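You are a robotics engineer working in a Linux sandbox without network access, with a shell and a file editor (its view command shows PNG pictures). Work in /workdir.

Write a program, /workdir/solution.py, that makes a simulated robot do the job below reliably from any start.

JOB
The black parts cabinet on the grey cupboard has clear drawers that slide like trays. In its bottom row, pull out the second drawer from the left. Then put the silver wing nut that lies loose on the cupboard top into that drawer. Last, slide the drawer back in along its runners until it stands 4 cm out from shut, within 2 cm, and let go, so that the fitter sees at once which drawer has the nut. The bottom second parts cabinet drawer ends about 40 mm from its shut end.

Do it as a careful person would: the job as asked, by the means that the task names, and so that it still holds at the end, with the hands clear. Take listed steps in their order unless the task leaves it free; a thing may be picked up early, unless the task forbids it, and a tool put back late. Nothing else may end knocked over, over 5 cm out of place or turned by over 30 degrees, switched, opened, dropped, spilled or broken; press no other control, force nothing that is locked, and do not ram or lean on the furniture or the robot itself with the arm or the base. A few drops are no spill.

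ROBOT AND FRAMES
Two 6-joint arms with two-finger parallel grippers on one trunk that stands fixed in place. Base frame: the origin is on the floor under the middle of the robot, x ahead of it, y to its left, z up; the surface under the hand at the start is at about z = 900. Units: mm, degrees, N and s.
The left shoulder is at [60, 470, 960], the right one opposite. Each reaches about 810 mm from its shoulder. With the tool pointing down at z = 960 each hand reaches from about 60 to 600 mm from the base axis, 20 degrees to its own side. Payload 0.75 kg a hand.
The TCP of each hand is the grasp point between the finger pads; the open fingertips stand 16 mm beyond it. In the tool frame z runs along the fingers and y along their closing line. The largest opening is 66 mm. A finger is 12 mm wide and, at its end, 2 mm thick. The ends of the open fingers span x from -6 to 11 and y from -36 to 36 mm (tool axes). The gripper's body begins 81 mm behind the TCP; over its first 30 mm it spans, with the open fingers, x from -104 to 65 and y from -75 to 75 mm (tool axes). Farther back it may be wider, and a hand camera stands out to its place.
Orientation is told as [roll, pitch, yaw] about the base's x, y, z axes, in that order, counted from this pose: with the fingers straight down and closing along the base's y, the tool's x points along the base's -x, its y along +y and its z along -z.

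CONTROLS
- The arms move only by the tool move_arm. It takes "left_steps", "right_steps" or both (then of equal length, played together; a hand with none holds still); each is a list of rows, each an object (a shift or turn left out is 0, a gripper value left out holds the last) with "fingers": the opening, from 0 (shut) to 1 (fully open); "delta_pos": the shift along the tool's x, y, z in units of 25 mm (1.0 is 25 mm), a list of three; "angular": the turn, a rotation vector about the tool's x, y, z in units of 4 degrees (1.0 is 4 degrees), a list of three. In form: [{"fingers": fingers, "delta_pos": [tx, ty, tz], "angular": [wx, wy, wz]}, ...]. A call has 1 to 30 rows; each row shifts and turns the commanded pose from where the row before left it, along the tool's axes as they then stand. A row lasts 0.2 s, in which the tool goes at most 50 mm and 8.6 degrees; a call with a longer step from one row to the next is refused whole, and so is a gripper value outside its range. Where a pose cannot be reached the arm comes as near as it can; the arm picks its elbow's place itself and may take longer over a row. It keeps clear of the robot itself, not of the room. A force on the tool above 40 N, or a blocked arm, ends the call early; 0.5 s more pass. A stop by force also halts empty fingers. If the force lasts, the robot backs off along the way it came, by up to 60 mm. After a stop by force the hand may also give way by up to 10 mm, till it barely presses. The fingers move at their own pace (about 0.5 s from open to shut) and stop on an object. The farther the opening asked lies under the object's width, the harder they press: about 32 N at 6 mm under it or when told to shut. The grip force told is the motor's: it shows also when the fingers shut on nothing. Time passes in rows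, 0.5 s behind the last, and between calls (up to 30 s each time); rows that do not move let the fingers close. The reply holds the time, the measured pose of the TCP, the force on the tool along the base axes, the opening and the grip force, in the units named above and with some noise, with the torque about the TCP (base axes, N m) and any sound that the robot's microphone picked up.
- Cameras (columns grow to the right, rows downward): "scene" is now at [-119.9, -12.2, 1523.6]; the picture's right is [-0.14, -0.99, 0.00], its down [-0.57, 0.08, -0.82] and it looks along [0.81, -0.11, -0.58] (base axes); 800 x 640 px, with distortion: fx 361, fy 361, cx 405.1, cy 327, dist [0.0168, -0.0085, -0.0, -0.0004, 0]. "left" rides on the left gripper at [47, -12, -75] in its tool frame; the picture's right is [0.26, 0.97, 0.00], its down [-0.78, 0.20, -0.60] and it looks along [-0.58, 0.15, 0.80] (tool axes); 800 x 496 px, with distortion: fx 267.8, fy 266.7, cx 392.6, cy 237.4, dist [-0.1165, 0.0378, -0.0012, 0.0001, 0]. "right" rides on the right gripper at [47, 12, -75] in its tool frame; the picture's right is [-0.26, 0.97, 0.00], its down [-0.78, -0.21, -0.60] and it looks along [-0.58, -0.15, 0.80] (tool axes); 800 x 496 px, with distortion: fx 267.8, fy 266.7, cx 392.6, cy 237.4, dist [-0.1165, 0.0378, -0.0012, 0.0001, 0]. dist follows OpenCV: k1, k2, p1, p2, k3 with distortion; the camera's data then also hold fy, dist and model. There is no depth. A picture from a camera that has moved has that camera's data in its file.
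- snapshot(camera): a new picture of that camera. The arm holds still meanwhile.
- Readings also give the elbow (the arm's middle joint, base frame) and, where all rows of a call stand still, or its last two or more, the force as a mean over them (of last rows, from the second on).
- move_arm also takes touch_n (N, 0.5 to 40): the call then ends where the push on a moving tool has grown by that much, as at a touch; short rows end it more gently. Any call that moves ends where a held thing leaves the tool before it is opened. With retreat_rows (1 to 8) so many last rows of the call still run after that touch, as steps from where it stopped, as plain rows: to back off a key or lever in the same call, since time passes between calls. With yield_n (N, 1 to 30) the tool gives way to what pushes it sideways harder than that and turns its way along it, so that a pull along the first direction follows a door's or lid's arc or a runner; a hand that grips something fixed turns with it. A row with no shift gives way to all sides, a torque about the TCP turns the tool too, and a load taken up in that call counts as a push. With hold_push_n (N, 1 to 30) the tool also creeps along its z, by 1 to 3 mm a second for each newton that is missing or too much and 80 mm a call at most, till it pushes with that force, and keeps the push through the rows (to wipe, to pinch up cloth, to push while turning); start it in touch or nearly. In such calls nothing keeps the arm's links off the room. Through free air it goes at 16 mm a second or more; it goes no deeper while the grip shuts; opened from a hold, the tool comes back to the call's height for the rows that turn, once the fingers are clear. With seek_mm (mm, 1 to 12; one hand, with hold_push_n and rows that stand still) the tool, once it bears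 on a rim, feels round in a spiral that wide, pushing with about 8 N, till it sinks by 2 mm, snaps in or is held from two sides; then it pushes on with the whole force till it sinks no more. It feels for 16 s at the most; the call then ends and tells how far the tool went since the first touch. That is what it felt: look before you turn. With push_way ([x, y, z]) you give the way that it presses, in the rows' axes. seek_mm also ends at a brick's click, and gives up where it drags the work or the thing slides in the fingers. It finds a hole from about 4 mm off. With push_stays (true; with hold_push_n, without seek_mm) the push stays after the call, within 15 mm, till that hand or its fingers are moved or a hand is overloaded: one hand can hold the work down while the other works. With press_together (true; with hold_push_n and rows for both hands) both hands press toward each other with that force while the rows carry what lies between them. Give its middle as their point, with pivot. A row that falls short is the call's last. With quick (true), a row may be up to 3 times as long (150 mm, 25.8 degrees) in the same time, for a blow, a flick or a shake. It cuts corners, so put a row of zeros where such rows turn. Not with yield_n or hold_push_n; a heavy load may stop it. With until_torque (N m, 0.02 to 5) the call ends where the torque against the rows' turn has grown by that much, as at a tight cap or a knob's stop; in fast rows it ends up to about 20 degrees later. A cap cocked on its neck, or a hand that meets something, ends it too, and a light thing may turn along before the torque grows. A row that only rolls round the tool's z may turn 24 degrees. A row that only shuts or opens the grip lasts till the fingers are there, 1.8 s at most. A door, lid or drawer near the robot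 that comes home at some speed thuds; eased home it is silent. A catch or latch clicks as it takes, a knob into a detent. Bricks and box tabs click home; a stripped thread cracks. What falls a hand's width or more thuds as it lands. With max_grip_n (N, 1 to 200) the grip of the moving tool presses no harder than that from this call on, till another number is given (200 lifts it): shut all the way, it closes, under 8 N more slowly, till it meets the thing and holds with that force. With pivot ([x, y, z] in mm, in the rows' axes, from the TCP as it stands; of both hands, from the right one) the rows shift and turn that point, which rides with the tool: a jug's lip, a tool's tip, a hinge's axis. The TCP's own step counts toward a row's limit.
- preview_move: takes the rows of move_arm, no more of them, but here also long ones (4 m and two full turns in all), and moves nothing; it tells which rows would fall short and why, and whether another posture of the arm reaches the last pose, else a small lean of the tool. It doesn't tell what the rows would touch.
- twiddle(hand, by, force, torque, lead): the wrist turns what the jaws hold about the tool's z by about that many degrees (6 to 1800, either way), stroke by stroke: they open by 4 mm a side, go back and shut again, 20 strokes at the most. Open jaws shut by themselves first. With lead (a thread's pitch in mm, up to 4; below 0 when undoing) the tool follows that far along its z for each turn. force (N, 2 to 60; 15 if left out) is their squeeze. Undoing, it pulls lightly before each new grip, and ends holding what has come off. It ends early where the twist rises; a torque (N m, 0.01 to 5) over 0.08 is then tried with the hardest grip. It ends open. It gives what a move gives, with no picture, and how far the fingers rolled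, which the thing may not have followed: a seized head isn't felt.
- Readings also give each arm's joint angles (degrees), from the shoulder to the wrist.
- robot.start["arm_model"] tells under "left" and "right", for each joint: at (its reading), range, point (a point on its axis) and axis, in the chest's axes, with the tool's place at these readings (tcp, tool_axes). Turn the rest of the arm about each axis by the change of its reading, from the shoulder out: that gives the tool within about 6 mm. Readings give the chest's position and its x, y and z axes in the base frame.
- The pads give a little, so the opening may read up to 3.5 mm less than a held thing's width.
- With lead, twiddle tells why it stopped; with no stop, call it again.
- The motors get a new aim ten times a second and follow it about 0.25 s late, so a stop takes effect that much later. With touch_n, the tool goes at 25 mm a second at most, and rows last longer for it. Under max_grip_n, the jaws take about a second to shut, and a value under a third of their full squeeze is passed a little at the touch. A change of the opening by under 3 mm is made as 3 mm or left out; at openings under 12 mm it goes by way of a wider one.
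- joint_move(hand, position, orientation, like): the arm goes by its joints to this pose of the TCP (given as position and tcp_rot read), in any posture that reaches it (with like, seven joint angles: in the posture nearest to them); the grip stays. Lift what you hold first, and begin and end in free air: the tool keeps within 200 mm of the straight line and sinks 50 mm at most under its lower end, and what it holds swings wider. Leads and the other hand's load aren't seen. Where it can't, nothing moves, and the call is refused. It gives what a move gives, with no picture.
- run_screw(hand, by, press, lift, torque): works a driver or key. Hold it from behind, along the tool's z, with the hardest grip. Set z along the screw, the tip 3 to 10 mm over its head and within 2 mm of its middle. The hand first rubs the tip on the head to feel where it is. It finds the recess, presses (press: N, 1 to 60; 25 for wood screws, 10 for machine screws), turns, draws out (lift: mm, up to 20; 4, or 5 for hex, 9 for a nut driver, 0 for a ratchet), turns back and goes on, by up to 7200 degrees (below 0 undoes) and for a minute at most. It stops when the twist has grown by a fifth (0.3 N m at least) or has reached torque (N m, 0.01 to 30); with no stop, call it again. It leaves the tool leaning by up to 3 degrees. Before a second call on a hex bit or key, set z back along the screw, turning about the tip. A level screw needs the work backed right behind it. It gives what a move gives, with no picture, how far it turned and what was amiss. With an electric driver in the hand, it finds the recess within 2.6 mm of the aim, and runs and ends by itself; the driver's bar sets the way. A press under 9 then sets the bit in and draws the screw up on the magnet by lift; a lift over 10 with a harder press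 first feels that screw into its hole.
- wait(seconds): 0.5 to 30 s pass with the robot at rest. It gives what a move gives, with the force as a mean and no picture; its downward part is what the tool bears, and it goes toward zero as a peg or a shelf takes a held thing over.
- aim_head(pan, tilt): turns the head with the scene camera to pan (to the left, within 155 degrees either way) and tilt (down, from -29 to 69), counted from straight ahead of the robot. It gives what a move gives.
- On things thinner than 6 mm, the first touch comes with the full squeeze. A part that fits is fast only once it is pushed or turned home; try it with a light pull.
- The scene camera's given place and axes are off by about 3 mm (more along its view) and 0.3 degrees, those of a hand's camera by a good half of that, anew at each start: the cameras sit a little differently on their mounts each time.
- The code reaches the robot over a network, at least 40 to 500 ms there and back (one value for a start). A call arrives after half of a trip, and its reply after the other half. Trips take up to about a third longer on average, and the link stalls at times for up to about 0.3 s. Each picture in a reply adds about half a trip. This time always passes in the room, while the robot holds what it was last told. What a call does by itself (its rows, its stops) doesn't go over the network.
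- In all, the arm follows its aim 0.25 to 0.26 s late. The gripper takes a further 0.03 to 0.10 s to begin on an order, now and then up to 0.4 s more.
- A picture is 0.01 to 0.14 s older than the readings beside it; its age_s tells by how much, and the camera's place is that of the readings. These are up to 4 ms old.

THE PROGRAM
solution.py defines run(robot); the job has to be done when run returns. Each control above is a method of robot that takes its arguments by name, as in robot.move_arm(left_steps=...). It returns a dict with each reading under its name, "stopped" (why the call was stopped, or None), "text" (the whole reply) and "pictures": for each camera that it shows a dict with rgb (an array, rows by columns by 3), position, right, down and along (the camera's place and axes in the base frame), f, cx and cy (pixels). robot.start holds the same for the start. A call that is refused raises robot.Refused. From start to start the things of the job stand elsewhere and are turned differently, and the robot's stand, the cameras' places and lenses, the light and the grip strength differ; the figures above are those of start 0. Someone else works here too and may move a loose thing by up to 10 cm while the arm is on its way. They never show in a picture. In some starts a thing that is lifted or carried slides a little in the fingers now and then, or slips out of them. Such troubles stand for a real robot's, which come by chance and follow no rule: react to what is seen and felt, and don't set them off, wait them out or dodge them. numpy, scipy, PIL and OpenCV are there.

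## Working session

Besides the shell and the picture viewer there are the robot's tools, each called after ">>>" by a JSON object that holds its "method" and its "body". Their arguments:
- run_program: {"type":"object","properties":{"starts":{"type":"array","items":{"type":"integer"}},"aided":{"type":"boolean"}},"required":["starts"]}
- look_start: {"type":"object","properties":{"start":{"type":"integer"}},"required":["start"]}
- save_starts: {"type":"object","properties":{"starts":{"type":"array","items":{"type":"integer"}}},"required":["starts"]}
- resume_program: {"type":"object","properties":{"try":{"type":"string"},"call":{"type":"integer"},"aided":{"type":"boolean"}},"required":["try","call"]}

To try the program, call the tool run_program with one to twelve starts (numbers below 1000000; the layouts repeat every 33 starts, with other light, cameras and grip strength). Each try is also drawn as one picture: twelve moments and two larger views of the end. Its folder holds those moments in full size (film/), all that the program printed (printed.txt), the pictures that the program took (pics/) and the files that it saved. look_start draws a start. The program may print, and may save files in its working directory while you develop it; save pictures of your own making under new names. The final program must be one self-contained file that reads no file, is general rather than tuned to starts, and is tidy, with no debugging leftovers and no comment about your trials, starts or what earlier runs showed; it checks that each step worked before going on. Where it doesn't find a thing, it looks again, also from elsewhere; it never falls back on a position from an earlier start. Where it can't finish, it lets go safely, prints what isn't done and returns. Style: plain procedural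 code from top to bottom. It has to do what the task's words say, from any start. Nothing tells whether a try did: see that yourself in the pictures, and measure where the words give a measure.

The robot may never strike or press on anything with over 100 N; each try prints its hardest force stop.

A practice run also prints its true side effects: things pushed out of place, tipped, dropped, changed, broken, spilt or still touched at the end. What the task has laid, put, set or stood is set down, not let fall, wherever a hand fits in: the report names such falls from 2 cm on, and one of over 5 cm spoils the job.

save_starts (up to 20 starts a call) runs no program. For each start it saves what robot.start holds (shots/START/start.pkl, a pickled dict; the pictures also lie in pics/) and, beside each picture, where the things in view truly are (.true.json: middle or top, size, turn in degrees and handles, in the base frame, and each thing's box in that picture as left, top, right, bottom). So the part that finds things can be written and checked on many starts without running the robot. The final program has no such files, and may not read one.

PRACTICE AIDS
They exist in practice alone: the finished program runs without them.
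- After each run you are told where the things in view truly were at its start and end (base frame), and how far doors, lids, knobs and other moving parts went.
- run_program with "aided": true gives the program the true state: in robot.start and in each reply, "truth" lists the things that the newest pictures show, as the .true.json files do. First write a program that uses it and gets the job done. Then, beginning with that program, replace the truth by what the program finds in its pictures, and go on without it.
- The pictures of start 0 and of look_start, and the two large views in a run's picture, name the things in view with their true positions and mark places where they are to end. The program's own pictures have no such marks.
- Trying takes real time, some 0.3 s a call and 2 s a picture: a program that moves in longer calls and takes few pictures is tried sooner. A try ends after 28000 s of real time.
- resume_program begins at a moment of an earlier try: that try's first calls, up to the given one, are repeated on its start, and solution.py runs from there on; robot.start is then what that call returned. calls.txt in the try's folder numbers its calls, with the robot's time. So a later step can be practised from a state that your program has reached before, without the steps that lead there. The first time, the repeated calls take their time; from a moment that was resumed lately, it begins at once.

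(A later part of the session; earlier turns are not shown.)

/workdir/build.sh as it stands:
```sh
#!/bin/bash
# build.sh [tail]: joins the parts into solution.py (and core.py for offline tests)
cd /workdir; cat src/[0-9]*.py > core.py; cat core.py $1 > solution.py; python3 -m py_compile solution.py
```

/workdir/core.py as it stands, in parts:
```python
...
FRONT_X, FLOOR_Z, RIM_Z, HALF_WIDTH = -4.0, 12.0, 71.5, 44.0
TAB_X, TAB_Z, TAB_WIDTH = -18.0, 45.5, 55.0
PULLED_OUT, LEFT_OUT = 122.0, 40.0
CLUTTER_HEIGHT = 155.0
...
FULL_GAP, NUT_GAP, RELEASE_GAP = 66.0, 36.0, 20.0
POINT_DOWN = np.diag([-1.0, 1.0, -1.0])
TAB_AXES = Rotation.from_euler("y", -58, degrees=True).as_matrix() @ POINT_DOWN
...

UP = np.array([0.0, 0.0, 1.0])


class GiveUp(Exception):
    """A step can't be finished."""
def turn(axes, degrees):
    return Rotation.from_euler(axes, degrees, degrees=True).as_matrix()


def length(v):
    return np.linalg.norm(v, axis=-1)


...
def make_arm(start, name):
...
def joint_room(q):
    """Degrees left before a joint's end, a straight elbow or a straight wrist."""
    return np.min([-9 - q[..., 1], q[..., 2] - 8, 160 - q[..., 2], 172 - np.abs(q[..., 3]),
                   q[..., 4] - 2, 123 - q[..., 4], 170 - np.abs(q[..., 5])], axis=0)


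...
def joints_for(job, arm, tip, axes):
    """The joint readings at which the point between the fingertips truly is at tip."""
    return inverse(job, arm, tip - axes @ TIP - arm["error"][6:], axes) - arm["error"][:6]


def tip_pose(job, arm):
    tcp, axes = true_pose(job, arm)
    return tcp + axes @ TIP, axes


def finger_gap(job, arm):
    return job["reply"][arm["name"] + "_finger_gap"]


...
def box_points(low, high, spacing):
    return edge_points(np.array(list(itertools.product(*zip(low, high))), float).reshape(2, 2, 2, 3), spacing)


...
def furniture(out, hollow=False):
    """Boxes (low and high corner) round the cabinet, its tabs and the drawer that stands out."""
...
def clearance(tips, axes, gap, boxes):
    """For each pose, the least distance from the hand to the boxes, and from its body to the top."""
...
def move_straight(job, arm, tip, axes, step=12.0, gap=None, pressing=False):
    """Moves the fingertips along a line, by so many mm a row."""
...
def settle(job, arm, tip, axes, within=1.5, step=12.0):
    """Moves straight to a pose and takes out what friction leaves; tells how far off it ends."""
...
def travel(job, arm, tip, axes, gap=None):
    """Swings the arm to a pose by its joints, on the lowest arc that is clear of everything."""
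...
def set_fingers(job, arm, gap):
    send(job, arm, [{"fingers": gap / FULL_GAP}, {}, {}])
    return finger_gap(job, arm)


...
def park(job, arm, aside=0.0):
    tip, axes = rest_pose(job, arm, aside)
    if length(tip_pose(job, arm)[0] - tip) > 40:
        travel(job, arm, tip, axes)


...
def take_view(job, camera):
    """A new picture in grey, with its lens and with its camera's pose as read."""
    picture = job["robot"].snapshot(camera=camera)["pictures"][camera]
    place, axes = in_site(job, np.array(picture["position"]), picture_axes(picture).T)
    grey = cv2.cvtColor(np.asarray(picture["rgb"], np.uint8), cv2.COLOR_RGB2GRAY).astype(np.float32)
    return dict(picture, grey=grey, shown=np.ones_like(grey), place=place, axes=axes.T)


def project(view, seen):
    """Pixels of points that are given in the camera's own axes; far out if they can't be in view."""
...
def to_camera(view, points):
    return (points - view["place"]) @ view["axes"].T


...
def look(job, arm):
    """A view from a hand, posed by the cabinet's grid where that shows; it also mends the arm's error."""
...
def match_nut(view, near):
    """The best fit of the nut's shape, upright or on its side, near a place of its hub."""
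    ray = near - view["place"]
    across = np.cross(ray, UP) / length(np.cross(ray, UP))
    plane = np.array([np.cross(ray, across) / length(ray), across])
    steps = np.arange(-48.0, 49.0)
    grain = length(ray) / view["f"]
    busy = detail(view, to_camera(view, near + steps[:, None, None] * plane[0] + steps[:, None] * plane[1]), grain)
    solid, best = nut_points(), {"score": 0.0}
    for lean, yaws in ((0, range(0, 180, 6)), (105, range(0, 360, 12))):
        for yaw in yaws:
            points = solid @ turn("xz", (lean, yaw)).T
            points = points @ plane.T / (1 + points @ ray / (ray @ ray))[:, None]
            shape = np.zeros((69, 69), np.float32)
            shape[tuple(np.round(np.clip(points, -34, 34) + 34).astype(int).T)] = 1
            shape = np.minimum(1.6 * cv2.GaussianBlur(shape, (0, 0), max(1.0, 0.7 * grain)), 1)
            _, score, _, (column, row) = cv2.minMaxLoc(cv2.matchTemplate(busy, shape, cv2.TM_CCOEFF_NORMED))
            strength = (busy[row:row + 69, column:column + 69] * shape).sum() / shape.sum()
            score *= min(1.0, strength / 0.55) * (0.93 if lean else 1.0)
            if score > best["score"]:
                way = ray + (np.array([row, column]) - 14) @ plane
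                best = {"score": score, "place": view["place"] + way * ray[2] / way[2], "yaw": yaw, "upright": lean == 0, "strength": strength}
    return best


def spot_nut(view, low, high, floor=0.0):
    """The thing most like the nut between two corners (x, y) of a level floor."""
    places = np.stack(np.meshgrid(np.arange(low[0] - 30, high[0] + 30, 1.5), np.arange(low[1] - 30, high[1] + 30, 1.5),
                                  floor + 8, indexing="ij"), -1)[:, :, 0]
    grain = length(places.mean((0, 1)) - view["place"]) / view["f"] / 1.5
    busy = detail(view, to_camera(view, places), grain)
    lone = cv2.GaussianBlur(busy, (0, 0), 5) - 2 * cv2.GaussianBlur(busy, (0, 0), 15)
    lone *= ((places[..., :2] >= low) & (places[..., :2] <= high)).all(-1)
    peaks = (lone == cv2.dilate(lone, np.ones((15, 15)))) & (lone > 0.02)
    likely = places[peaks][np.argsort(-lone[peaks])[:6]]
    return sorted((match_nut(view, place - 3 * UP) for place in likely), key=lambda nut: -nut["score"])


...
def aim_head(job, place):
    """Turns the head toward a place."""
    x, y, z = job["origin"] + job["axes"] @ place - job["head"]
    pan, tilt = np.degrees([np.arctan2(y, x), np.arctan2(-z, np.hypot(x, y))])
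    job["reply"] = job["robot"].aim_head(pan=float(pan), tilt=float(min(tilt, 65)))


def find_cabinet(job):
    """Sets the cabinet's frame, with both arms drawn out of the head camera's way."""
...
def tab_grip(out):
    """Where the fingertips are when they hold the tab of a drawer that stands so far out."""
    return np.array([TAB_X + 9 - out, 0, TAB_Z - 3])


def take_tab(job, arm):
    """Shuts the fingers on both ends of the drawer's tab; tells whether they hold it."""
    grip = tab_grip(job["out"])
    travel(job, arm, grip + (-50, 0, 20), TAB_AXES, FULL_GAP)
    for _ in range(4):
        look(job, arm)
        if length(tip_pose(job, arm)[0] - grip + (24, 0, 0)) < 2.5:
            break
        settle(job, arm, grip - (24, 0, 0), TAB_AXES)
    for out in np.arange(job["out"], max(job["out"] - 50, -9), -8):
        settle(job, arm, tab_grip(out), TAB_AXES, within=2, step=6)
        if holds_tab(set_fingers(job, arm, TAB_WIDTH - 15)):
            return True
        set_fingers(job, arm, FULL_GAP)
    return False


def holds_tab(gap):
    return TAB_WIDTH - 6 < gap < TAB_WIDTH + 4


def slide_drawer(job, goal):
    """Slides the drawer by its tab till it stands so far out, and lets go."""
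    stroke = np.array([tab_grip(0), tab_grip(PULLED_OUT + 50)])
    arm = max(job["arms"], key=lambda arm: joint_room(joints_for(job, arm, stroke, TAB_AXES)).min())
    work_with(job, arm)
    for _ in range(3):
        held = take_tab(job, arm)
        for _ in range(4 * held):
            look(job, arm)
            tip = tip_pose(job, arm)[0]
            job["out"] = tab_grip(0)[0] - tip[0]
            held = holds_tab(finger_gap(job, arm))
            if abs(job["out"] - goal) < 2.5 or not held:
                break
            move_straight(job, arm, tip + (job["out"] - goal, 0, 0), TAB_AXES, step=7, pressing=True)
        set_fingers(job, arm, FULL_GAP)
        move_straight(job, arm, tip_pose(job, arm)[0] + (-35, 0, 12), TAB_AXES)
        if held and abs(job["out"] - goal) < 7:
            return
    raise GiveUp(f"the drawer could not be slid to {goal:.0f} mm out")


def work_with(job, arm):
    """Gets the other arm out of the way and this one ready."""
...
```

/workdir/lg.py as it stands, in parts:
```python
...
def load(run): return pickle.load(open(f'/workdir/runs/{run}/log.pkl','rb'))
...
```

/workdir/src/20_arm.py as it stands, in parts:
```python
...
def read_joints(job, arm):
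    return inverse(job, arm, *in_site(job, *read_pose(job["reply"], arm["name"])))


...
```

```bash
cd /workdir && python3 - <<'E'
p='/workdir/src/40_nut.py'; s=open(p).read()
s=s.replace('''    return sorted((match_nut(view, place - 3 * UP) for place in likely), key=lambda nut: -nut["score"])
''','''    nut = max((match_nut(view, place - 3 * UP) for place in likely), key=lambda nut: nut["score"], default=None)
    return nut if nut and nut["score"] > least else None
''').replace('def spot_nut(view, low, high, floor=0.0):\n    """The thing most like the nut between two corners (x, y) of a level floor."""','def spot_nut(view, low, high, least, floor=0.0):\n    """The nut, if it shows well enough between two corners (x, y) of a level floor."""')
s=s.replace(''', "upright": lean == 0, "strength": strength}''',''', "upright": lean == 0}''')
s=s.rstrip()+'''


def hide_furniture(job, view):
    """Leaves the cabinet and its drawers out of a view, so that their edges aren't taken for the nut's."""
    for low, high in furniture(job["out"]):
        pixels = project(view, to_camera(view, box_points(np.maximum(low, (-999, -999, 2)), high, 10)))
        pixels = pixels[pixels[:, 0] != -100]
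        if len(pixels):
            cv2.fillConvexPoly(view["shown"], cv2.convexHull(pixels.astype(np.int32)), 0)
    return view


'''
open(p,'w').write(s)
p='/workdir/src/10_head.py'; s=open(p).read()
s=s.replace("PULLED_OUT, LEFT_OUT = 122.0, 40.0","PULLED_OUT, LEFT_OUT = 125.0, 40.0\nTOP_LOW, TOP_HIGH = np.array([-295.0, -520.0]), np.array([-8.0, 185.0])")
open(p,'w').write(s)
p='/workdir/src/50_drawer.py'; s=open(p).read()
s=s.replace("TAB_X + 9 - out, 0, TAB_Z - 3","TAB_X + 8 - out, 0, TAB_Z - 2")
s=s.replace('''        for _ in range(4 * held):
            look(job, arm)
            tip = tip_pose(job, arm)[0]
            job["out"] = tab_grip(0)[0] - tip[0]
            held = holds_tab(finger_gap(job, arm))
            if abs(job["out"] - goal) < 2.5 or not held:
                break
            move_straight(job, arm, tip + (job["out"] - goal, 0, 0), TAB_AXES, step=7, pressing=True)
''','''        for step in (7, 3):
            tip = tip_pose(job, arm)[0]
            if held and abs(tip[0] - tab_grip(goal)[0]) > 1.5:
                move_straight(job, arm, np.append(tab_grip(goal)[0], tip[1:]), TAB_AXES, step)
                look(job, arm)
                held = holds_tab(finger_gap(job, arm))
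                if held:
                    job["out"] = min(tab_grip(0)[0] - tip_pose(job, arm)[0][0], PULLED_OUT)
''').replace("within=2, step=6","within=2.5, step=6").replace('abs(job["out"] - goal) < 7','abs(job["out"] - goal) < 8')
open(p,'w').write(s)
E
cat > src/60_plan.py <<'E'
# ---------------------------------------------------------------- choosing poses
# A pose is a row: the fingertips' x, y and z, then the hand's roll, pitch and yaw.

def pose_axes(poses):
    return turn("xyz", poses[..., 3:6]) @ POINT_DOWN


def cheapest(low, high, cost):
    """The row between two limits that costs least, by narrowing random draws; None if none will do."""
    random, span = np.random.default_rng(0), np.subtract(high, low)
    rows = random.uniform(low, high, (900, len(span)))
    for spread in (0.1, 0.05, 0.025, 0.012):
        good = rows[np.argsort(cost(rows))[:16]]
        others = np.repeat(good, 10, 0) + spread * span * random.normal(size=(160, len(span)))
        rows = np.concatenate([good, np.clip(others, low, high)])
    costs = cost(rows)
    return {"pose": rows[costs.argmin()], "cost": costs.min()} if costs.min() < RULED_OUT else None


def reach_cost(job, arm, poses):
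    """Grows toward the end of the arm's reach, at the pose or on the way down to it."""
    room = np.minimum(*(joint_room(joints_for(job, arm, poses[:, :3] + rise * UP, pose_axes(poses))) for rise in (0, 80)))
    return (np.maximum(28 - room, 0) / 8) ** 2 + RULED_OUT * (room < 4)


def room_cost(poses, gap, boxes, wanted):
    """Grows as the hand has less than the wanted room round it."""
    room = np.minimum(*(clearance(poses[:, :3] + rise * UP, pose_axes(poses), gap, boxes) for rise in (0, 50)))
    return 25 * (np.maximum(wanted - room, 0) / wanted) ** 2 + RULED_OUT * (room < wanted / 5)


def grip_cost(poses, wings):
    """Least where the fingers close level and across the wings, leaning a little, with the cabinet in view."""
    roll, pitch, yaw = poses[:, 3:6].T
    askew = np.abs((yaw - wings + 90) % 180 - 90)
    return (askew / 13) ** 2 + RULED_OUT * (askew > 40) + (roll / 6) ** 2 + ((pitch + 15) / 16) ** 2 + (yaw / 90) ** 2


def plan_pick(job, arm, nut, out):
    """How an arm takes the nut while the drawer stands so far out."""
    tip = (*nut["place"][:2], 2)
    return cheapest((*tip, -15, -48, -180), (*tip, 15, 15, 180), lambda poses: (
        reach_cost(job, arm, poses) + room_cost(poses, NUT_GAP, furniture(out), 22) + grip_cost(poses, nut["yaw"])))


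def plan_into_drawer(job, arm, out):
    """How an arm reaches down to the floor of the open drawer."""
    return cheapest((-80, -18, FLOOR_Z + 4, -14, -44, -8), (-40, 18, FLOOR_Z + 11, 14, -26, 8), lambda poses: (
        reach_cost(job, arm, poses) + 2 * room_cost(poses, RELEASE_GAP, furniture(out, hollow=True), 10)
        + 0.6 * (poses[:, 2] - FLOOR_Z) + (poses[:, 3] / 10) ** 2))


def plan_aside(job, arm, grip, nut, taker):
    """Where an arm stands the nut down again, out of the drawer's way, so that the taker gets it well."""
    def cost(rows):
        taking = np.concatenate([rows[:, :3], rows[:, 6:]], 1)
        return (reach_cost(job, arm, rows) + room_cost(rows, NUT_GAP, furniture(job["out"]), 22) + (rows[:, 5] / 90) ** 2
                + reach_cost(job, taker, taking) + room_cost(taking, NUT_GAP, furniture(PULLED_OUT), 22)
                + grip_cost(taking, nut["yaw"] + rows[:, 5] - grip[5])
                + ((rows[:, 0] + 205) / 20) ** 2 + 2 * np.exp(-(rows[:, 1] / 50) ** 2))

    roll, pitch = grip[3:5]
    return cheapest((-240, -190, 2, roll, pitch, -180, -15, -48, -180), (-185, 110, 2, roll, pitch, 180, 15, 15, 180), cost)


E
cat > src/70_job.py <<'E'
# ---------------------------------------------------------------- handling the nut

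def find_nut(job):
    """Looks for the nut on the cupboard top: with the head, then with each hand from several places."""
    for aside in (0, 160):
        for arm in job["arms"]:
            park(job, arm, aside)
        aim_head(job, np.array([-150.0, -80.0 - aside, 0.0]))
        nut = spot_nut(hide_furniture(job, take_view(job, "scene")), TOP_LOW, TOP_HIGH, 0.7)
        if nut:
            return nut
    return None


def lower_to_touch(job, arm, tip, axes):
    """Lowers the fingertips in short steps till the top stops them."""
    for height in (4, 0, -4, -8, -12):
        move_straight(job, arm, tip + height * UP, axes, step=4)
        if height <= 0 and tip_pose(job, arm)[0][2] > tip[2] + height + 3.5:
            break


def holds_nut(job, arm):
    return finger_gap(job, arm) > 4


def pick_nut(job, arm, nut):
    """Takes the nut by its hub; gives the pose of the grip and the nut as last seen, or None."""
    plan = plan_pick(job, arm, nut, job["out"])
    if not plan:
        return None
    grip = plan["pose"]
    axes = pose_axes(grip)
    travel(job, arm, grip[:3] + 60 * UP, axes, NUT_GAP)
    for attempt in range(4):
        seen = spot_nut(hide_furniture(job, look(job, arm)), grip[:2] - 35, grip[:2] + 35, 0.5)
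        if not seen:
            return None
        if attempt == 0 and abs((seen["yaw"] - nut["yaw"] + 90) % 180 - 90) > 15:
            grip = (plan_pick(job, arm, seen, job["out"]) or plan)["pose"]
            axes = pose_axes(grip)
            travel(job, arm, grip[:3] + 60 * UP, axes)
            continue
        grip[:2] = seen["place"][:2]
        if length(tip_pose(job, arm)[0] - grip[:3] - 26 * UP) < 4:
            break
        settle(job, arm, grip[:3] + 26 * UP, axes, within=2)
    lower_to_touch(job, arm, grip[:3], axes)
    if not 6 < set_fingers(job, arm, 0) < 20:
        set_fingers(job, arm, NUT_GAP)
        move_straight(job, arm, grip[:3] + 50 * UP, axes)
        return None
    move_straight(job, arm, grip[:3] + 40 * UP, axes, step=8)
    return (grip, seen) if holds_nut(job, arm) else None


def set_nut_aside(job, arm, pose):
    """Stands the held nut on the cupboard top."""
    tip, axes = pose[:3], pose_axes(pose)
    travel(job, arm, tip + 40 * UP, axes)
    if holds_nut(job, arm):
        look(job, arm)
        settle(job, arm, tip + 14 * UP, axes, within=4)
        lower_to_touch(job, arm, tip, axes)
    set_fingers(job, arm, NUT_GAP)
    move_straight(job, arm, tip_pose(job, arm)[0] + 50 * UP, axes, step=8)


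def lay_nut_in(job, arm, pose):
    """Lowers the held nut to the drawer's floor and lets go; tells whether it was held that far."""
    tip, axes = pose[:3], pose_axes(pose)
    travel(job, arm, np.append(tip[:2] - (12, 0), RIM_Z + 30), axes)
    for rise in (62, 30, 12):
        if holds_nut(job, arm):
            look(job, arm)
            settle(job, arm, tip + rise * UP, axes, within=2.5, step=8)
    laid = holds_nut(job, arm)
    if laid:
        move_straight(job, arm, tip, axes, step=4)
        look(job, arm)
        set_fingers(job, arm, RELEASE_GAP)
    move_straight(job, arm, tip + 80 * UP, axes, step=6)
    set_fingers(job, arm, FULL_GAP)
    look(job, arm)
    return laid


def put_nut_in_drawer(job):
    """Opens the drawer and lays the nut in it, first moving the nut where it is in the way or out of reach."""
    for _ in range(12):
        is_open = job["out"] > PULLED_OUT - 15
        nut = find_nut(job)
        if not nut:
            raise GiveUp("the wing nut was not found")
        picks = {arm["name"]: plan_pick(job, arm, nut, PULLED_OUT) for arm in job["arms"]}
        lays = {arm["name"]: plan_into_drawer(job, arm, PULLED_OUT) for arm in job["arms"]}
        x, y, _ = nut["place"]
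        in_the_way = x > -PULLED_OUT - 40 and abs(y) < HALF_WIDTH + 35 or not any(picks.values())
        if not is_open and not in_the_way:
            slide_drawer(job, PULLED_OUT)
            continue
        if is_open and not any(picks.values()):
            slide_drawer(job, 5)
            continue
        if not is_open:
            picks = {arm["name"]: plan_pick(job, arm, nut, job["out"]) for arm in job["arms"]}
        if not any(picks.values()) or not any(lays.values()):
            raise GiveUp("neither arm reaches the wing nut" if any(lays.values()) else "neither arm reaches into the drawer")
        taker = min(job["arms"], key=lambda arm: (lays[arm["name"]] or {"cost": np.inf})["cost"])
        arm = min(job["arms"], key=lambda arm: (picks[arm["name"]] or {"cost": np.inf})["cost"] + 12 * (arm is not taker))
        work_with(job, arm)
        held = pick_nut(job, arm, nut)
        if not held:
            continue
        lay = is_open and arm is taker and plan_into_drawer(job, arm, job["out"])
        if not lay:
            aside = plan_aside(job, arm, *held, taker)
            set_nut_aside(job, arm, aside["pose"] if aside else held[0])
        elif lay_nut_in(job, arm, lay["pose"]):
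            return
    raise GiveUp("the wing nut could not be brought into the drawer")


def run(robot):
    job = {"robot": robot, "reply": robot.start, "origin": np.zeros(3), "axes": np.eye(3), "out": 0.0,
           "head": np.array(robot.start["pictures"]["scene"]["position"]),
           "arms": [make_arm(robot.start, name) for name in ("left", "right")]}
    try:
        find_cabinet(job)
        put_nut_in_drawer(job)
        slide_drawer(job, LEFT_OUT)
        for arm in job["arms"]:
            park(job, arm)
    except GiveUp as trouble:
        print(f"Not done: {trouble}.")
E
python3 - <<'E'
p='/workdir/src/10_head.py'; s=open(p).read()
s=s.replace("UP = np.array([0.0, 0.0, 1.0])","UP = np.array([0.0, 0.0, 1.0])\nRULED_OUT = 1000.0")
open(p,'w').write(s)
E
./build.sh; cat > t6.py <<'E'
import pickle,json,time,sys
from core import *
np.set_printoptions(precision=0,suppress=True,linewidth=200)
f=lambda p: 'none' if p is None else f"{p['pose'][3:6]}{p['cost']:.0f}"
done={}
for s in range(33):
    st=pickle.load(open(f'shots/{s}/start.pkl','rb'));T={}
    for c in ['scene','left','right']:
        for t in json.load(open(f'shots/{s}/pics/000_{c}.true.json'))['things']: T.setdefault(t['name'],t)
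    H=np.array(T['bottom second parts cabinet drawer']['handles'][0]);o=np.r_[H[0]+10,H[1],900]
    job={'origin':o,'axes':np.eye(3),'reply':st,'out':125.}; arms=[make_arm(st,h) for h in('left','right')]
    nut={'place':np.array(T['wing nut']['centre'])-o,'yaw':T['wing nut']['yaw']}
    t=time.time(); P=[plan_pick(job,a,nut,125) for a in arms]
    key=(H[0],round(H[1]/10))
    if key not in done:
        done[key]=[plan_into_drawer(job,a,125) for a in arms]
        for l in done[key]:
            if l: print('   LAY',H,l['pose'],round(l['cost'],1),clearance(l['pose'][None,:3],pose_axes(l['pose'])[None],20,furniture(125,True)).round(1).tolist())
            else: print('   LAY none')
    Ls=done[key]; ti=int(np.argmin([l['cost'] if l else 1e9 for l in Ls]))
    ai=int(np.argmin([(p['cost'] if p else 1e9)+12*(i!=ti) for i,p in enumerate(P)]))
    A=plan_aside(job,arms[ai],P[ai]['pose'],nut,arms[ti]) if P[ai] and ai!=ti else None
    print(s,nut['place'][:2],nut['yaw'],f(P[0]),f(P[1]),'taker',ti,'picker',ai,*([A['pose'],round(A['cost'])] if A else []),round(time.time()-t,1))
E
python3 t6.py
```

```text
   LAY [555.  68. 944.] [-55.   4.  21.   4. -33.  -0.] 7.2 [8.199999809265137]
   LAY none
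0 [-248. -153.] -71.0 [  0. -22. -69.]1 [  0. -12. -69.]1 taker 0 picker 0 1.9
1 [-176.  -62.] 107.0 [  6. -16. -63.]2 [ -5. -20. 109.]3 taker 0 picker 0 0.9
2 [-218. -147.] -163.0 [ -7. -37.   1.]5 [ -0. -15.  16.]0 taker 0 picker 0 1.0
   LAY [555.  18. 944.] [-55.  -9.  19.  -8. -33.   1.] 10.1 [7.400000095367432]
   LAY [555.  18. 944.] [-52.  17.  22.  14. -37.  -1.] 24.4 [5.5]
3 [-156. -148.] 155.0 [ -4. -44. -33.]5 [  0. -15. -25.]0 taker 0 picker 0 2.2
   LAY [605. 169. 944.] [-53.  -2.  20.  -3. -34.   1.] 7.2 [7.900000095367432]
   LAY none
4 [-235.  -72.] 144.0 [  0. -15. -35.]0 [ -9. -43. 120.]11 taker 0 picker 0 2.2
   LAY none
   LAY [555. -81. 944.] [-53.  -2.  20.  -3. -34.   1.] 7.2 [7.900000095367432]
5 [-106.  -64.] 62.0 none [ -0. -27.  85.]8 taker 1 picker 1 2.1
6 [-125.  -22.] 115.0 none none taker 0 picker 0 0.9
   LAY [605.  68. 944.] [-57.  -9.  22.  -7. -32.   0.] 9.3 [8.5]
   LAY none
7 [-106. -155.] -168.0 [ -4. -48. -21.]22 [ -0. -20.  13.]0 taker 0 picker 1 [-201.  -94.    2.   -0.  -20.   -2.   -4.  -27.   -5.] 1 2.9
8 [-155. -104.] 56.0 none [  0. -14.  55.]0 taker 0 picker 1 [-195.  -65.    2.    0.  -14.  -15.   -1.  -24.  -19.] 1 1.8
9 [-123.  -74.] 122.0 none [ -4. -26. 106.]4 taker 0 picker 1 [-190.  -52.    2.   -4.  -26.  -17.   -3.  -26.   -2.] 2 1.8
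   LAY none
   LAY [555. -32. 944.] [-56.   7.  18.   5. -32.   1.] 8.1 [7.199999809265137]
10 [ -99. -103.] -120.0 none [ -0. -17.  56.]0 taker 1 picker 1 2.4
   LAY [555. 118. 944.] [-53.  -2.  20.  -3. -34.   1.] 7.2 [7.900000095367432]
   LAY none
11 [-205.  -24.] -19.0 [  0. -15. -18.]0 [  8. -37.   4.]8 taker 0 picker 0 2.4
12 [-233.  -94.] -55.0 [ -0. -22. -54.]1 [  1. -15. -54.]0 taker 0 picker 0 1.1
13 [-153. -137.] 44.0 none [  0. -16.  43.]0 taker 0 picker 1 [-200.  -70.    2.    0.  -16.  -29.   -2.  -23.  -31.] 1 1.9
14 [-206. -102.] 158.0 [ -2. -31. -26.]1 [  0. -15. -21.]0 taker 0 picker 0 1.1
15 [-171.  -62.] 100.0 [  9. -21. -65.]5 [ -2. -29.  90.]3 taker 0 picker 0 1.1
16 [-154. -174.] 113.0 [  2. -47. -57.]6 [ -0. -14. -66.]1 taker 0 picker 0 1.1
   LAY [705. 169. 944.] [-53. -11.  22.  -8. -35.   0.] 15.6 [7.099999904632568]
   LAY none
17 [-215. -119.] -117.0 [   5.  -32. -104.]4 [ -1. -39.  61.]3 taker 0 picker 0 2.4
18 [-196.  -97.] 142.0 [ -1. -23. -39.]1 [  6. -22. -29.]2 taker 0 picker 0 1.1
19 [-167.  -77.] 90.0 [  9. -29. -61.]9 [ -0. -25.  87.]1 taker 0 picker 0 1.1
   LAY none
   LAY [ 555. -382.  944.] [-56.   7.  19.   7. -32.  -1.] 7.0 [7.800000190734863]
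20 [-192. -103.] 160.0 none [ -0. -16. -20.]0 taker 1 picker 1 2.4
21 [-114. -174.] -16.0 [-12. -48. -24.]14 [  1. -19. -15.]0 taker 0 picker 1 [-217. -121.    2.    1.  -19.  -34.    2.  -28.  -35.] 2 2.1
22 [-242. -171.] 52.0 [   4.  -36. -115.]5 [  0. -15.  51.]0 taker 0 picker 0 1.1
23 [-246.  -88.] -64.0 [  0. -16. -62.]0 [ -0. -15. 113.]2 taker 0 picker 0 1.1
24 [-146.  -59.] 107.0 [ 14. -37. -35.]32 [ -2. -25.  81.]9 taker 0 picker 1 [-217.  -86.    2.   -2.  -25.  102.   -2.  -30.  -52.] 3 2.2
25 [-199.  -44.] -15.0 [  0. -15. -15.]0 [  3. -26.  -8.]1 taker 0 picker 0 1.0
26 [-180. -112.] -49.0 [  0. -22. -47.]0 [  3. -13. -45.]1 taker 0 picker 0 1.0
27 [-90. -85.] 131.0 none [ 14.   4. -59.]12 taker 1 picker 1 1.0
28 [-157.  -33.] 93.0 [ 11. -46. -47.]33 [ -7. -32.  54.]21 taker 1 picker 1 1.1
29 [-194. -142.] -118.0 [   5.  -38. -100.]6 [  0. -16.  60.]0 taker 0 picker 0 1.2
30 [-101.  -94.] 174.0 none [  6. -19.  -3.]2 taker 1 picker 1 1.2
31 [-200. -146.] 24.0 [-11. -45.  -8.]14 [ -0. -14.  23.]0 taker 0 picker 1 [-196.  -68.    2.   -0.  -14.  -20.   -3.  -26.  -21.] 1 2.3
32 [ -57. -116.] 118.0 none [ 14. -28. -40.]13 taker 0 picker 1 [-207.   69.    2.   14.  -28.   25.    4.  -13.    4.] 1 2.3
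```

```bash
cd /workdir && cat > dev.py <<'E'


# ---- development wrapper
import pickle as _pk, sys as _sys, io as _io
np.set_printoptions(precision=1, suppress=True, linewidth=200)
_LOG, _NOTES, _J = [], [], {}
def _note(*a):
    b = _io.StringIO(); print(f"[{_J['job']['reply']['time']:.0f}]" if 'job' in _J else '', *a, file=b); _NOTES.append(b.getvalue())
def _wrap(name, show):
    f = globals()[name]
    def g(*a, **k):
        if a and isinstance(a[0], dict) and 'robot' in a[0]: _J['job'] = a[0]
        r = f(*a, **k)
        show(r, *a, **k)
        return r
    globals()[name] = g
def _v(view, tag):
    j = _J['job']
    _LOG.append((tag, {k: (v.astype(np.uint8) if k == 'shown' else v) for k, v in view.items() if k != 'grey'}, dict(out=j['out'], origin=j['origin'], axes=j['axes'], time=j['reply']['time'], truth=_J.get('truth'))))
    return len(_LOG) - 1
def _truth():
    t = _J.get('truth') or []
    o = _J['job']['origin']
    r = ''
    for a in t:
        if a['name'] == 'wing nut': r += f" Tnut {np.array(a['centre']) - o} y{a['yaw']} t{a['tilt']}"
        if a['name'] == 'bottom second parts cabinet drawer': r += f" Tout {a['now']}"
    return r
class _Robot:
    def __init__(s, r): s.r = r; s.start = r.start; s.Refused = r.Refused; s.n = 0
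    def __getattr__(s, n):
        def f(*a, **k):
            r = getattr(s.r, n)(*a, **k); s.n += 1
            if n == 'snapshot': _J['truth'] = r.get('truth')
            if r.get('stopped'): _note('STOPPED', s.n, r['stopped'])
            if 'text' in r and ('sound' in r['text'].lower() or 'heard' in r['text'].lower()): _note('SOUND', [l for l in r['text'].split('\n') if 'sound' in l.lower() or 'heard' in l.lower()])
            return r
        return f
_rpy = lambda axes: Rotation.from_matrix(axes @ POINT_DOWN).as_euler('xyz', degrees=True).round()
_wrap('look', lambda r, job, arm: _note('look', _v(r, arm['name']), arm['name'][0], r['agreeing'], 'tip', tip_pose(job, arm)[0], 'gap', finger_gap(job, arm), _truth()))
_wrap('take_view', lambda r, job, c: c == 'scene' and _note('scene', _v(r, 'scene'), _truth()))
_wrap('move_straight', lambda r, job, arm, tip, *a, **k: _note('   move', job['robot'].n, tip, 'miss', tip_pose(job, arm)[0] - tip, 'lag', arm['lag'][:3], 'F', np.round(job['reply'][arm['name'] + '_ft_force'])))
_wrap('travel', lambda r, job, arm, tip, axes, *a, **k: _note(' travel', job['robot'].n, arm['name'][0], tip, _rpy(axes), 'miss', tip_pose(job, arm)[0] - tip, 'q', read_joints(job, arm).round(), 'lag', arm['lag'][:3]))
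_wrap('set_fingers', lambda r, job, arm, gap: _note(' fingers', gap, '->', r, job['reply'][arm['name'] + '_grasp_force'], 'tip', tip_pose(job, arm)[0]))
_wrap('find_cabinet', lambda r, job: _note('CABINET', job['origin'], np.degrees(np.arcsin(job['axes'][1, 0])).round(2)))
_wrap('slide_drawer', lambda r, job, goal: _note('SLID', goal, round(job['out'], 1)))
_wrap('spot_nut', lambda r, *a, **k: _note(' nut', r and (round(float(r['score']), 2), r['place'], r['yaw'], r['upright'])))
_wrap('lower_to_touch', lambda r, job, arm, tip, axes: _note('TOUCH', tip_pose(job, arm)[0] - tip))
_wrap('pick_nut', lambda r, *a: _note('PICKED', r and r[0]))
_wrap('set_nut_aside', lambda r, job, arm, pose: _note('ASIDE', pose))
_wrap('lay_nut_in', lambda r, job, arm, pose: _note('LAID', r, pose))
_run = run
def run(robot):
    try:
        _run(_Robot(robot))
    finally:
        _pk.dump(_LOG, open('log.pkl', 'wb')); open('notes.txt', 'w').write(''.join(_NOTES))
E
sed -i 's|in_the_way = x > -PULLED_OUT - 40 and abs(y) < HALF_WIDTH + 35 or not any(picks.values())|in_the_way = x > -PULLED_OUT - 40 and abs(y) < HALF_WIDTH + 35 or not any(p and p["cost"] < 11 for p in picks.values())|' src/70_job.py; ./build.sh dev.py
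```

```text
(no output)
```

>>> {"method": "run_program", "body": {"starts": [0,9], "aided": true}}

```text
start 0: the program ran to its end; ended at 130 s after 72 calls; force stops 0; side effects: none; picture: runs/008_start0/film.png
truly, at the start (base frame, mm): bottom second parts cabinet drawer middle [638.0, 68.0, 929.0], slid to 0.0 (shut 0.0, open 125.0); wing nut middle [317.0, -85.0, 910.0], turned -71.0 degrees; bottom second parts cabinet drawer inside top [640.0, 68.0, 912.0], turned -90.0 degrees; washer middle [614.0, 162.0, 1132.0], turned -76.0 degrees; nut middle [614.0, 169.0, 1062.0], turned -57.0 degrees; nut middle [614.0, 72.0, 1135.0], turned -74.0 degrees; washer middle [615.0, -126.0, 1132.0], turned -70.0 degrees; top left parts cabinet drawer middle [638.0, 166.0, 1148.0], slid to 0.0 (shut 0.0, open 125.0); second left parts cabinet drawer middle [638.0, 166.0, 1075.0], slid to 0.0 (shut 0.0, open 125.0); top second parts cabinet drawer middle [638.0, 68.0, 1148.0], slid to 0.0 (shut 0.0, open 125.0); top third parts cabinet drawer middle [638.0, -29.0, 1148.0], slid to 0.0 (shut 0.0, open 125.0); top right parts cabinet drawer middle [638.0, -125.0, 1148.0], slid to 0.0 (shut 0.0, open 125.0); washer middle [659.0, 167.0, 1132.0], turned -64.0 degrees; second second parts cabinet drawer middle [638.0, 68.0, 1075.0], slid to 0.0 (shut 0.0, open 125.0); second third parts cabinet drawer middle [638.0, -29.0, 1075.0], slid to 0.0 (shut 0.0, open 125.0); second right parts cabinet drawer middle [638.0, -125.0, 1075.0], slid to 0.0 (shut 0.0, open 125.0)
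truly, at the end (base frame, mm): bottom second parts cabinet drawer middle [602.0, 68.0, 929.0], slid to 35.8 (shut 0.0, open 125.0); wing nut middle [595.0, 75.0, 921.0], turned 1.0 degrees; bottom second parts cabinet drawer inside top [604.0, 68.0, 912.0], turned -90.0 degrees; safety goggles middle [468.0, 530.0, 997.0], turned -100.0 degrees; measuring jug middle [403.0, -398.0, 972.0], turned -70.0 degrees; top tool cabinet drawer middle [419.0, 700.0, 872.0], slid to 0.0 (shut 0.0, open 375.0)
truly, parts that move: bottom second parts cabinet drawer slides from 0 (shut) to 125 (open) mm: 0 at the start, 0 to 122.4 on the way, 35.8 at the end; top left parts cabinet drawer slides from 0 (shut) to 125 (open) mm: 0 at the start, 0 to 0 on the way, 0 at the end; second left parts cabinet drawer slides from 0 (shut) to 125 (open) mm: 0 at the start, 0 to 0 on the way, 0 at the end; top second parts cabinet drawer slides from 0 (shut) to 125 (open) mm: 0 at the start, 0 to 0 on the way, 0 at the end; top third parts cabinet drawer slides from 0 (shut) to 125 (open) mm: 0 at the start, 0 to 0 on the way, 0 at the end; top right parts cabinet drawer slides from 0 (shut) to 125 (open) mm: 0 at the start, 0 to 0 on the way, 0 at the end; second second parts cabinet drawer slides from 0 (shut) to 125 (open) mm: 0 at the start, 0 to 0 on the way, 0 at the end; second third parts cabinet drawer slides from 0 (shut) to 125 (open) mm: 0 at the start, 0 to 0 on the way, 0 at the end

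start 9: the program ran to its end; ended at 209 s after 108 calls; force stops 1, the hardest at 40 N; side effects: none; picture: runs/008_start9/film.png
truly, at the start (base frame, mm): bottom second parts cabinet drawer middle [638.0, 18.0, 929.0], slid to 0.0 (shut 0.0, open 125.0); wing nut middle [442.0, -56.0, 910.0], turned 122.0 degrees; bottom second parts cabinet drawer inside top [640.0, 18.0, 912.0], turned -90.0 degrees; washer middle [615.0, 112.0, 1132.0], turned -76.0 degrees; nut middle [615.0, 22.0, 1135.0], turned -74.0 degrees; nut middle [615.0, 119.0, 1062.0], turned -57.0 degrees; washer middle [614.0, -176.0, 1132.0], turned -70.0 degrees; top left parts cabinet drawer middle [638.0, 115.0, 1148.0], slid to 0.0 (shut 0.0, open 125.0); top second parts cabinet drawer middle [638.0, 18.0, 1148.0], slid to 0.0 (shut 0.0, open 125.0); second left parts cabinet drawer middle [638.0, 115.0, 1075.0], slid to 0.0 (shut 0.0, open 125.0); second second parts cabinet drawer middle [638.0, 18.0, 1075.0], slid to 0.0 (shut 0.0, open 125.0); top third parts cabinet drawer middle [638.0, -79.0, 1148.0], slid to 0.0 (shut 0.0, open 125.0); top right parts cabinet drawer middle [638.0, -176.0, 1148.0], slid to 0.0 (shut 0.0, open 125.0); washer middle [660.0, 116.0, 1132.0], turned -64.0 degrees; second third parts cabinet drawer middle [638.0, -79.0, 1075.0], slid to 0.0 (shut 0.0, open 125.0); second right parts cabinet drawer middle [638.0, -176.0, 1075.0], slid to 0.0 (shut 0.0, open 125.0)
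truly, at the end (base frame, mm): bottom second parts cabinet drawer middle [598.0, 18.0, 929.0], slid to 39.5 (shut 0.0, open 125.0); wing nut middle [599.0, 11.0, 921.0], turned 180.0 degrees; bottom second parts cabinet drawer inside top [600.0, 18.0, 912.0], turned -90.0 degrees; safety goggles middle [468.0, 480.0, 997.0], turned -100.0 degrees; measuring jug middle [495.0, -400.0, 972.0], turned -70.0 degrees; top tool cabinet drawer middle [419.0, 650.0, 872.0], slid to 0.0 (shut 0.0, open 375.0); torch middle [468.0, 800.0, 982.0], turned -70.0 degrees
truly, parts that move: bottom second parts cabinet drawer slides from 0 (shut) to 125 (open) mm: 0 at the start, 0 to 124.4 on the way, 39.5 at the end; top left parts cabinet drawer slides from 0 (shut) to 125 (open) mm: 0 at the start, 0 to 0 on the way, 0 at the end; top second parts cabinet drawer slides from 0 (shut) to 125 (open) mm: 0 at the start, 0 to 0 on the way, 0 at the end; second left parts cabinet drawer slides from 0 (shut) to 125 (open) mm: 0 at the start, 0 to 0 on the way, 0 at the end; second second parts cabinet drawer slides from 0 (shut) to 125 (open) mm: 0 at the start, 0 to 0 on the way, 0 at the end; top third parts cabinet drawer slides from 0 (shut) to 125 (open) mm: 0 at the start, 0 to 0 on the way, 0 at the end; top right parts cabinet drawer slides from 0 (shut) to 125 (open) mm: 0 at the start, 0 to 0 on the way, 0 at the end; second third parts cabinet drawer slides from 0 (shut) to 125 (open) mm: 0 at the start, 0 to 0 on the way, 0 at the end
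The left arm was stopped: stopped in row 1 (left hand): the force on the tool passed its limit at 40 N (the readings are from after the stop); the commanded pose is now the measured one
```

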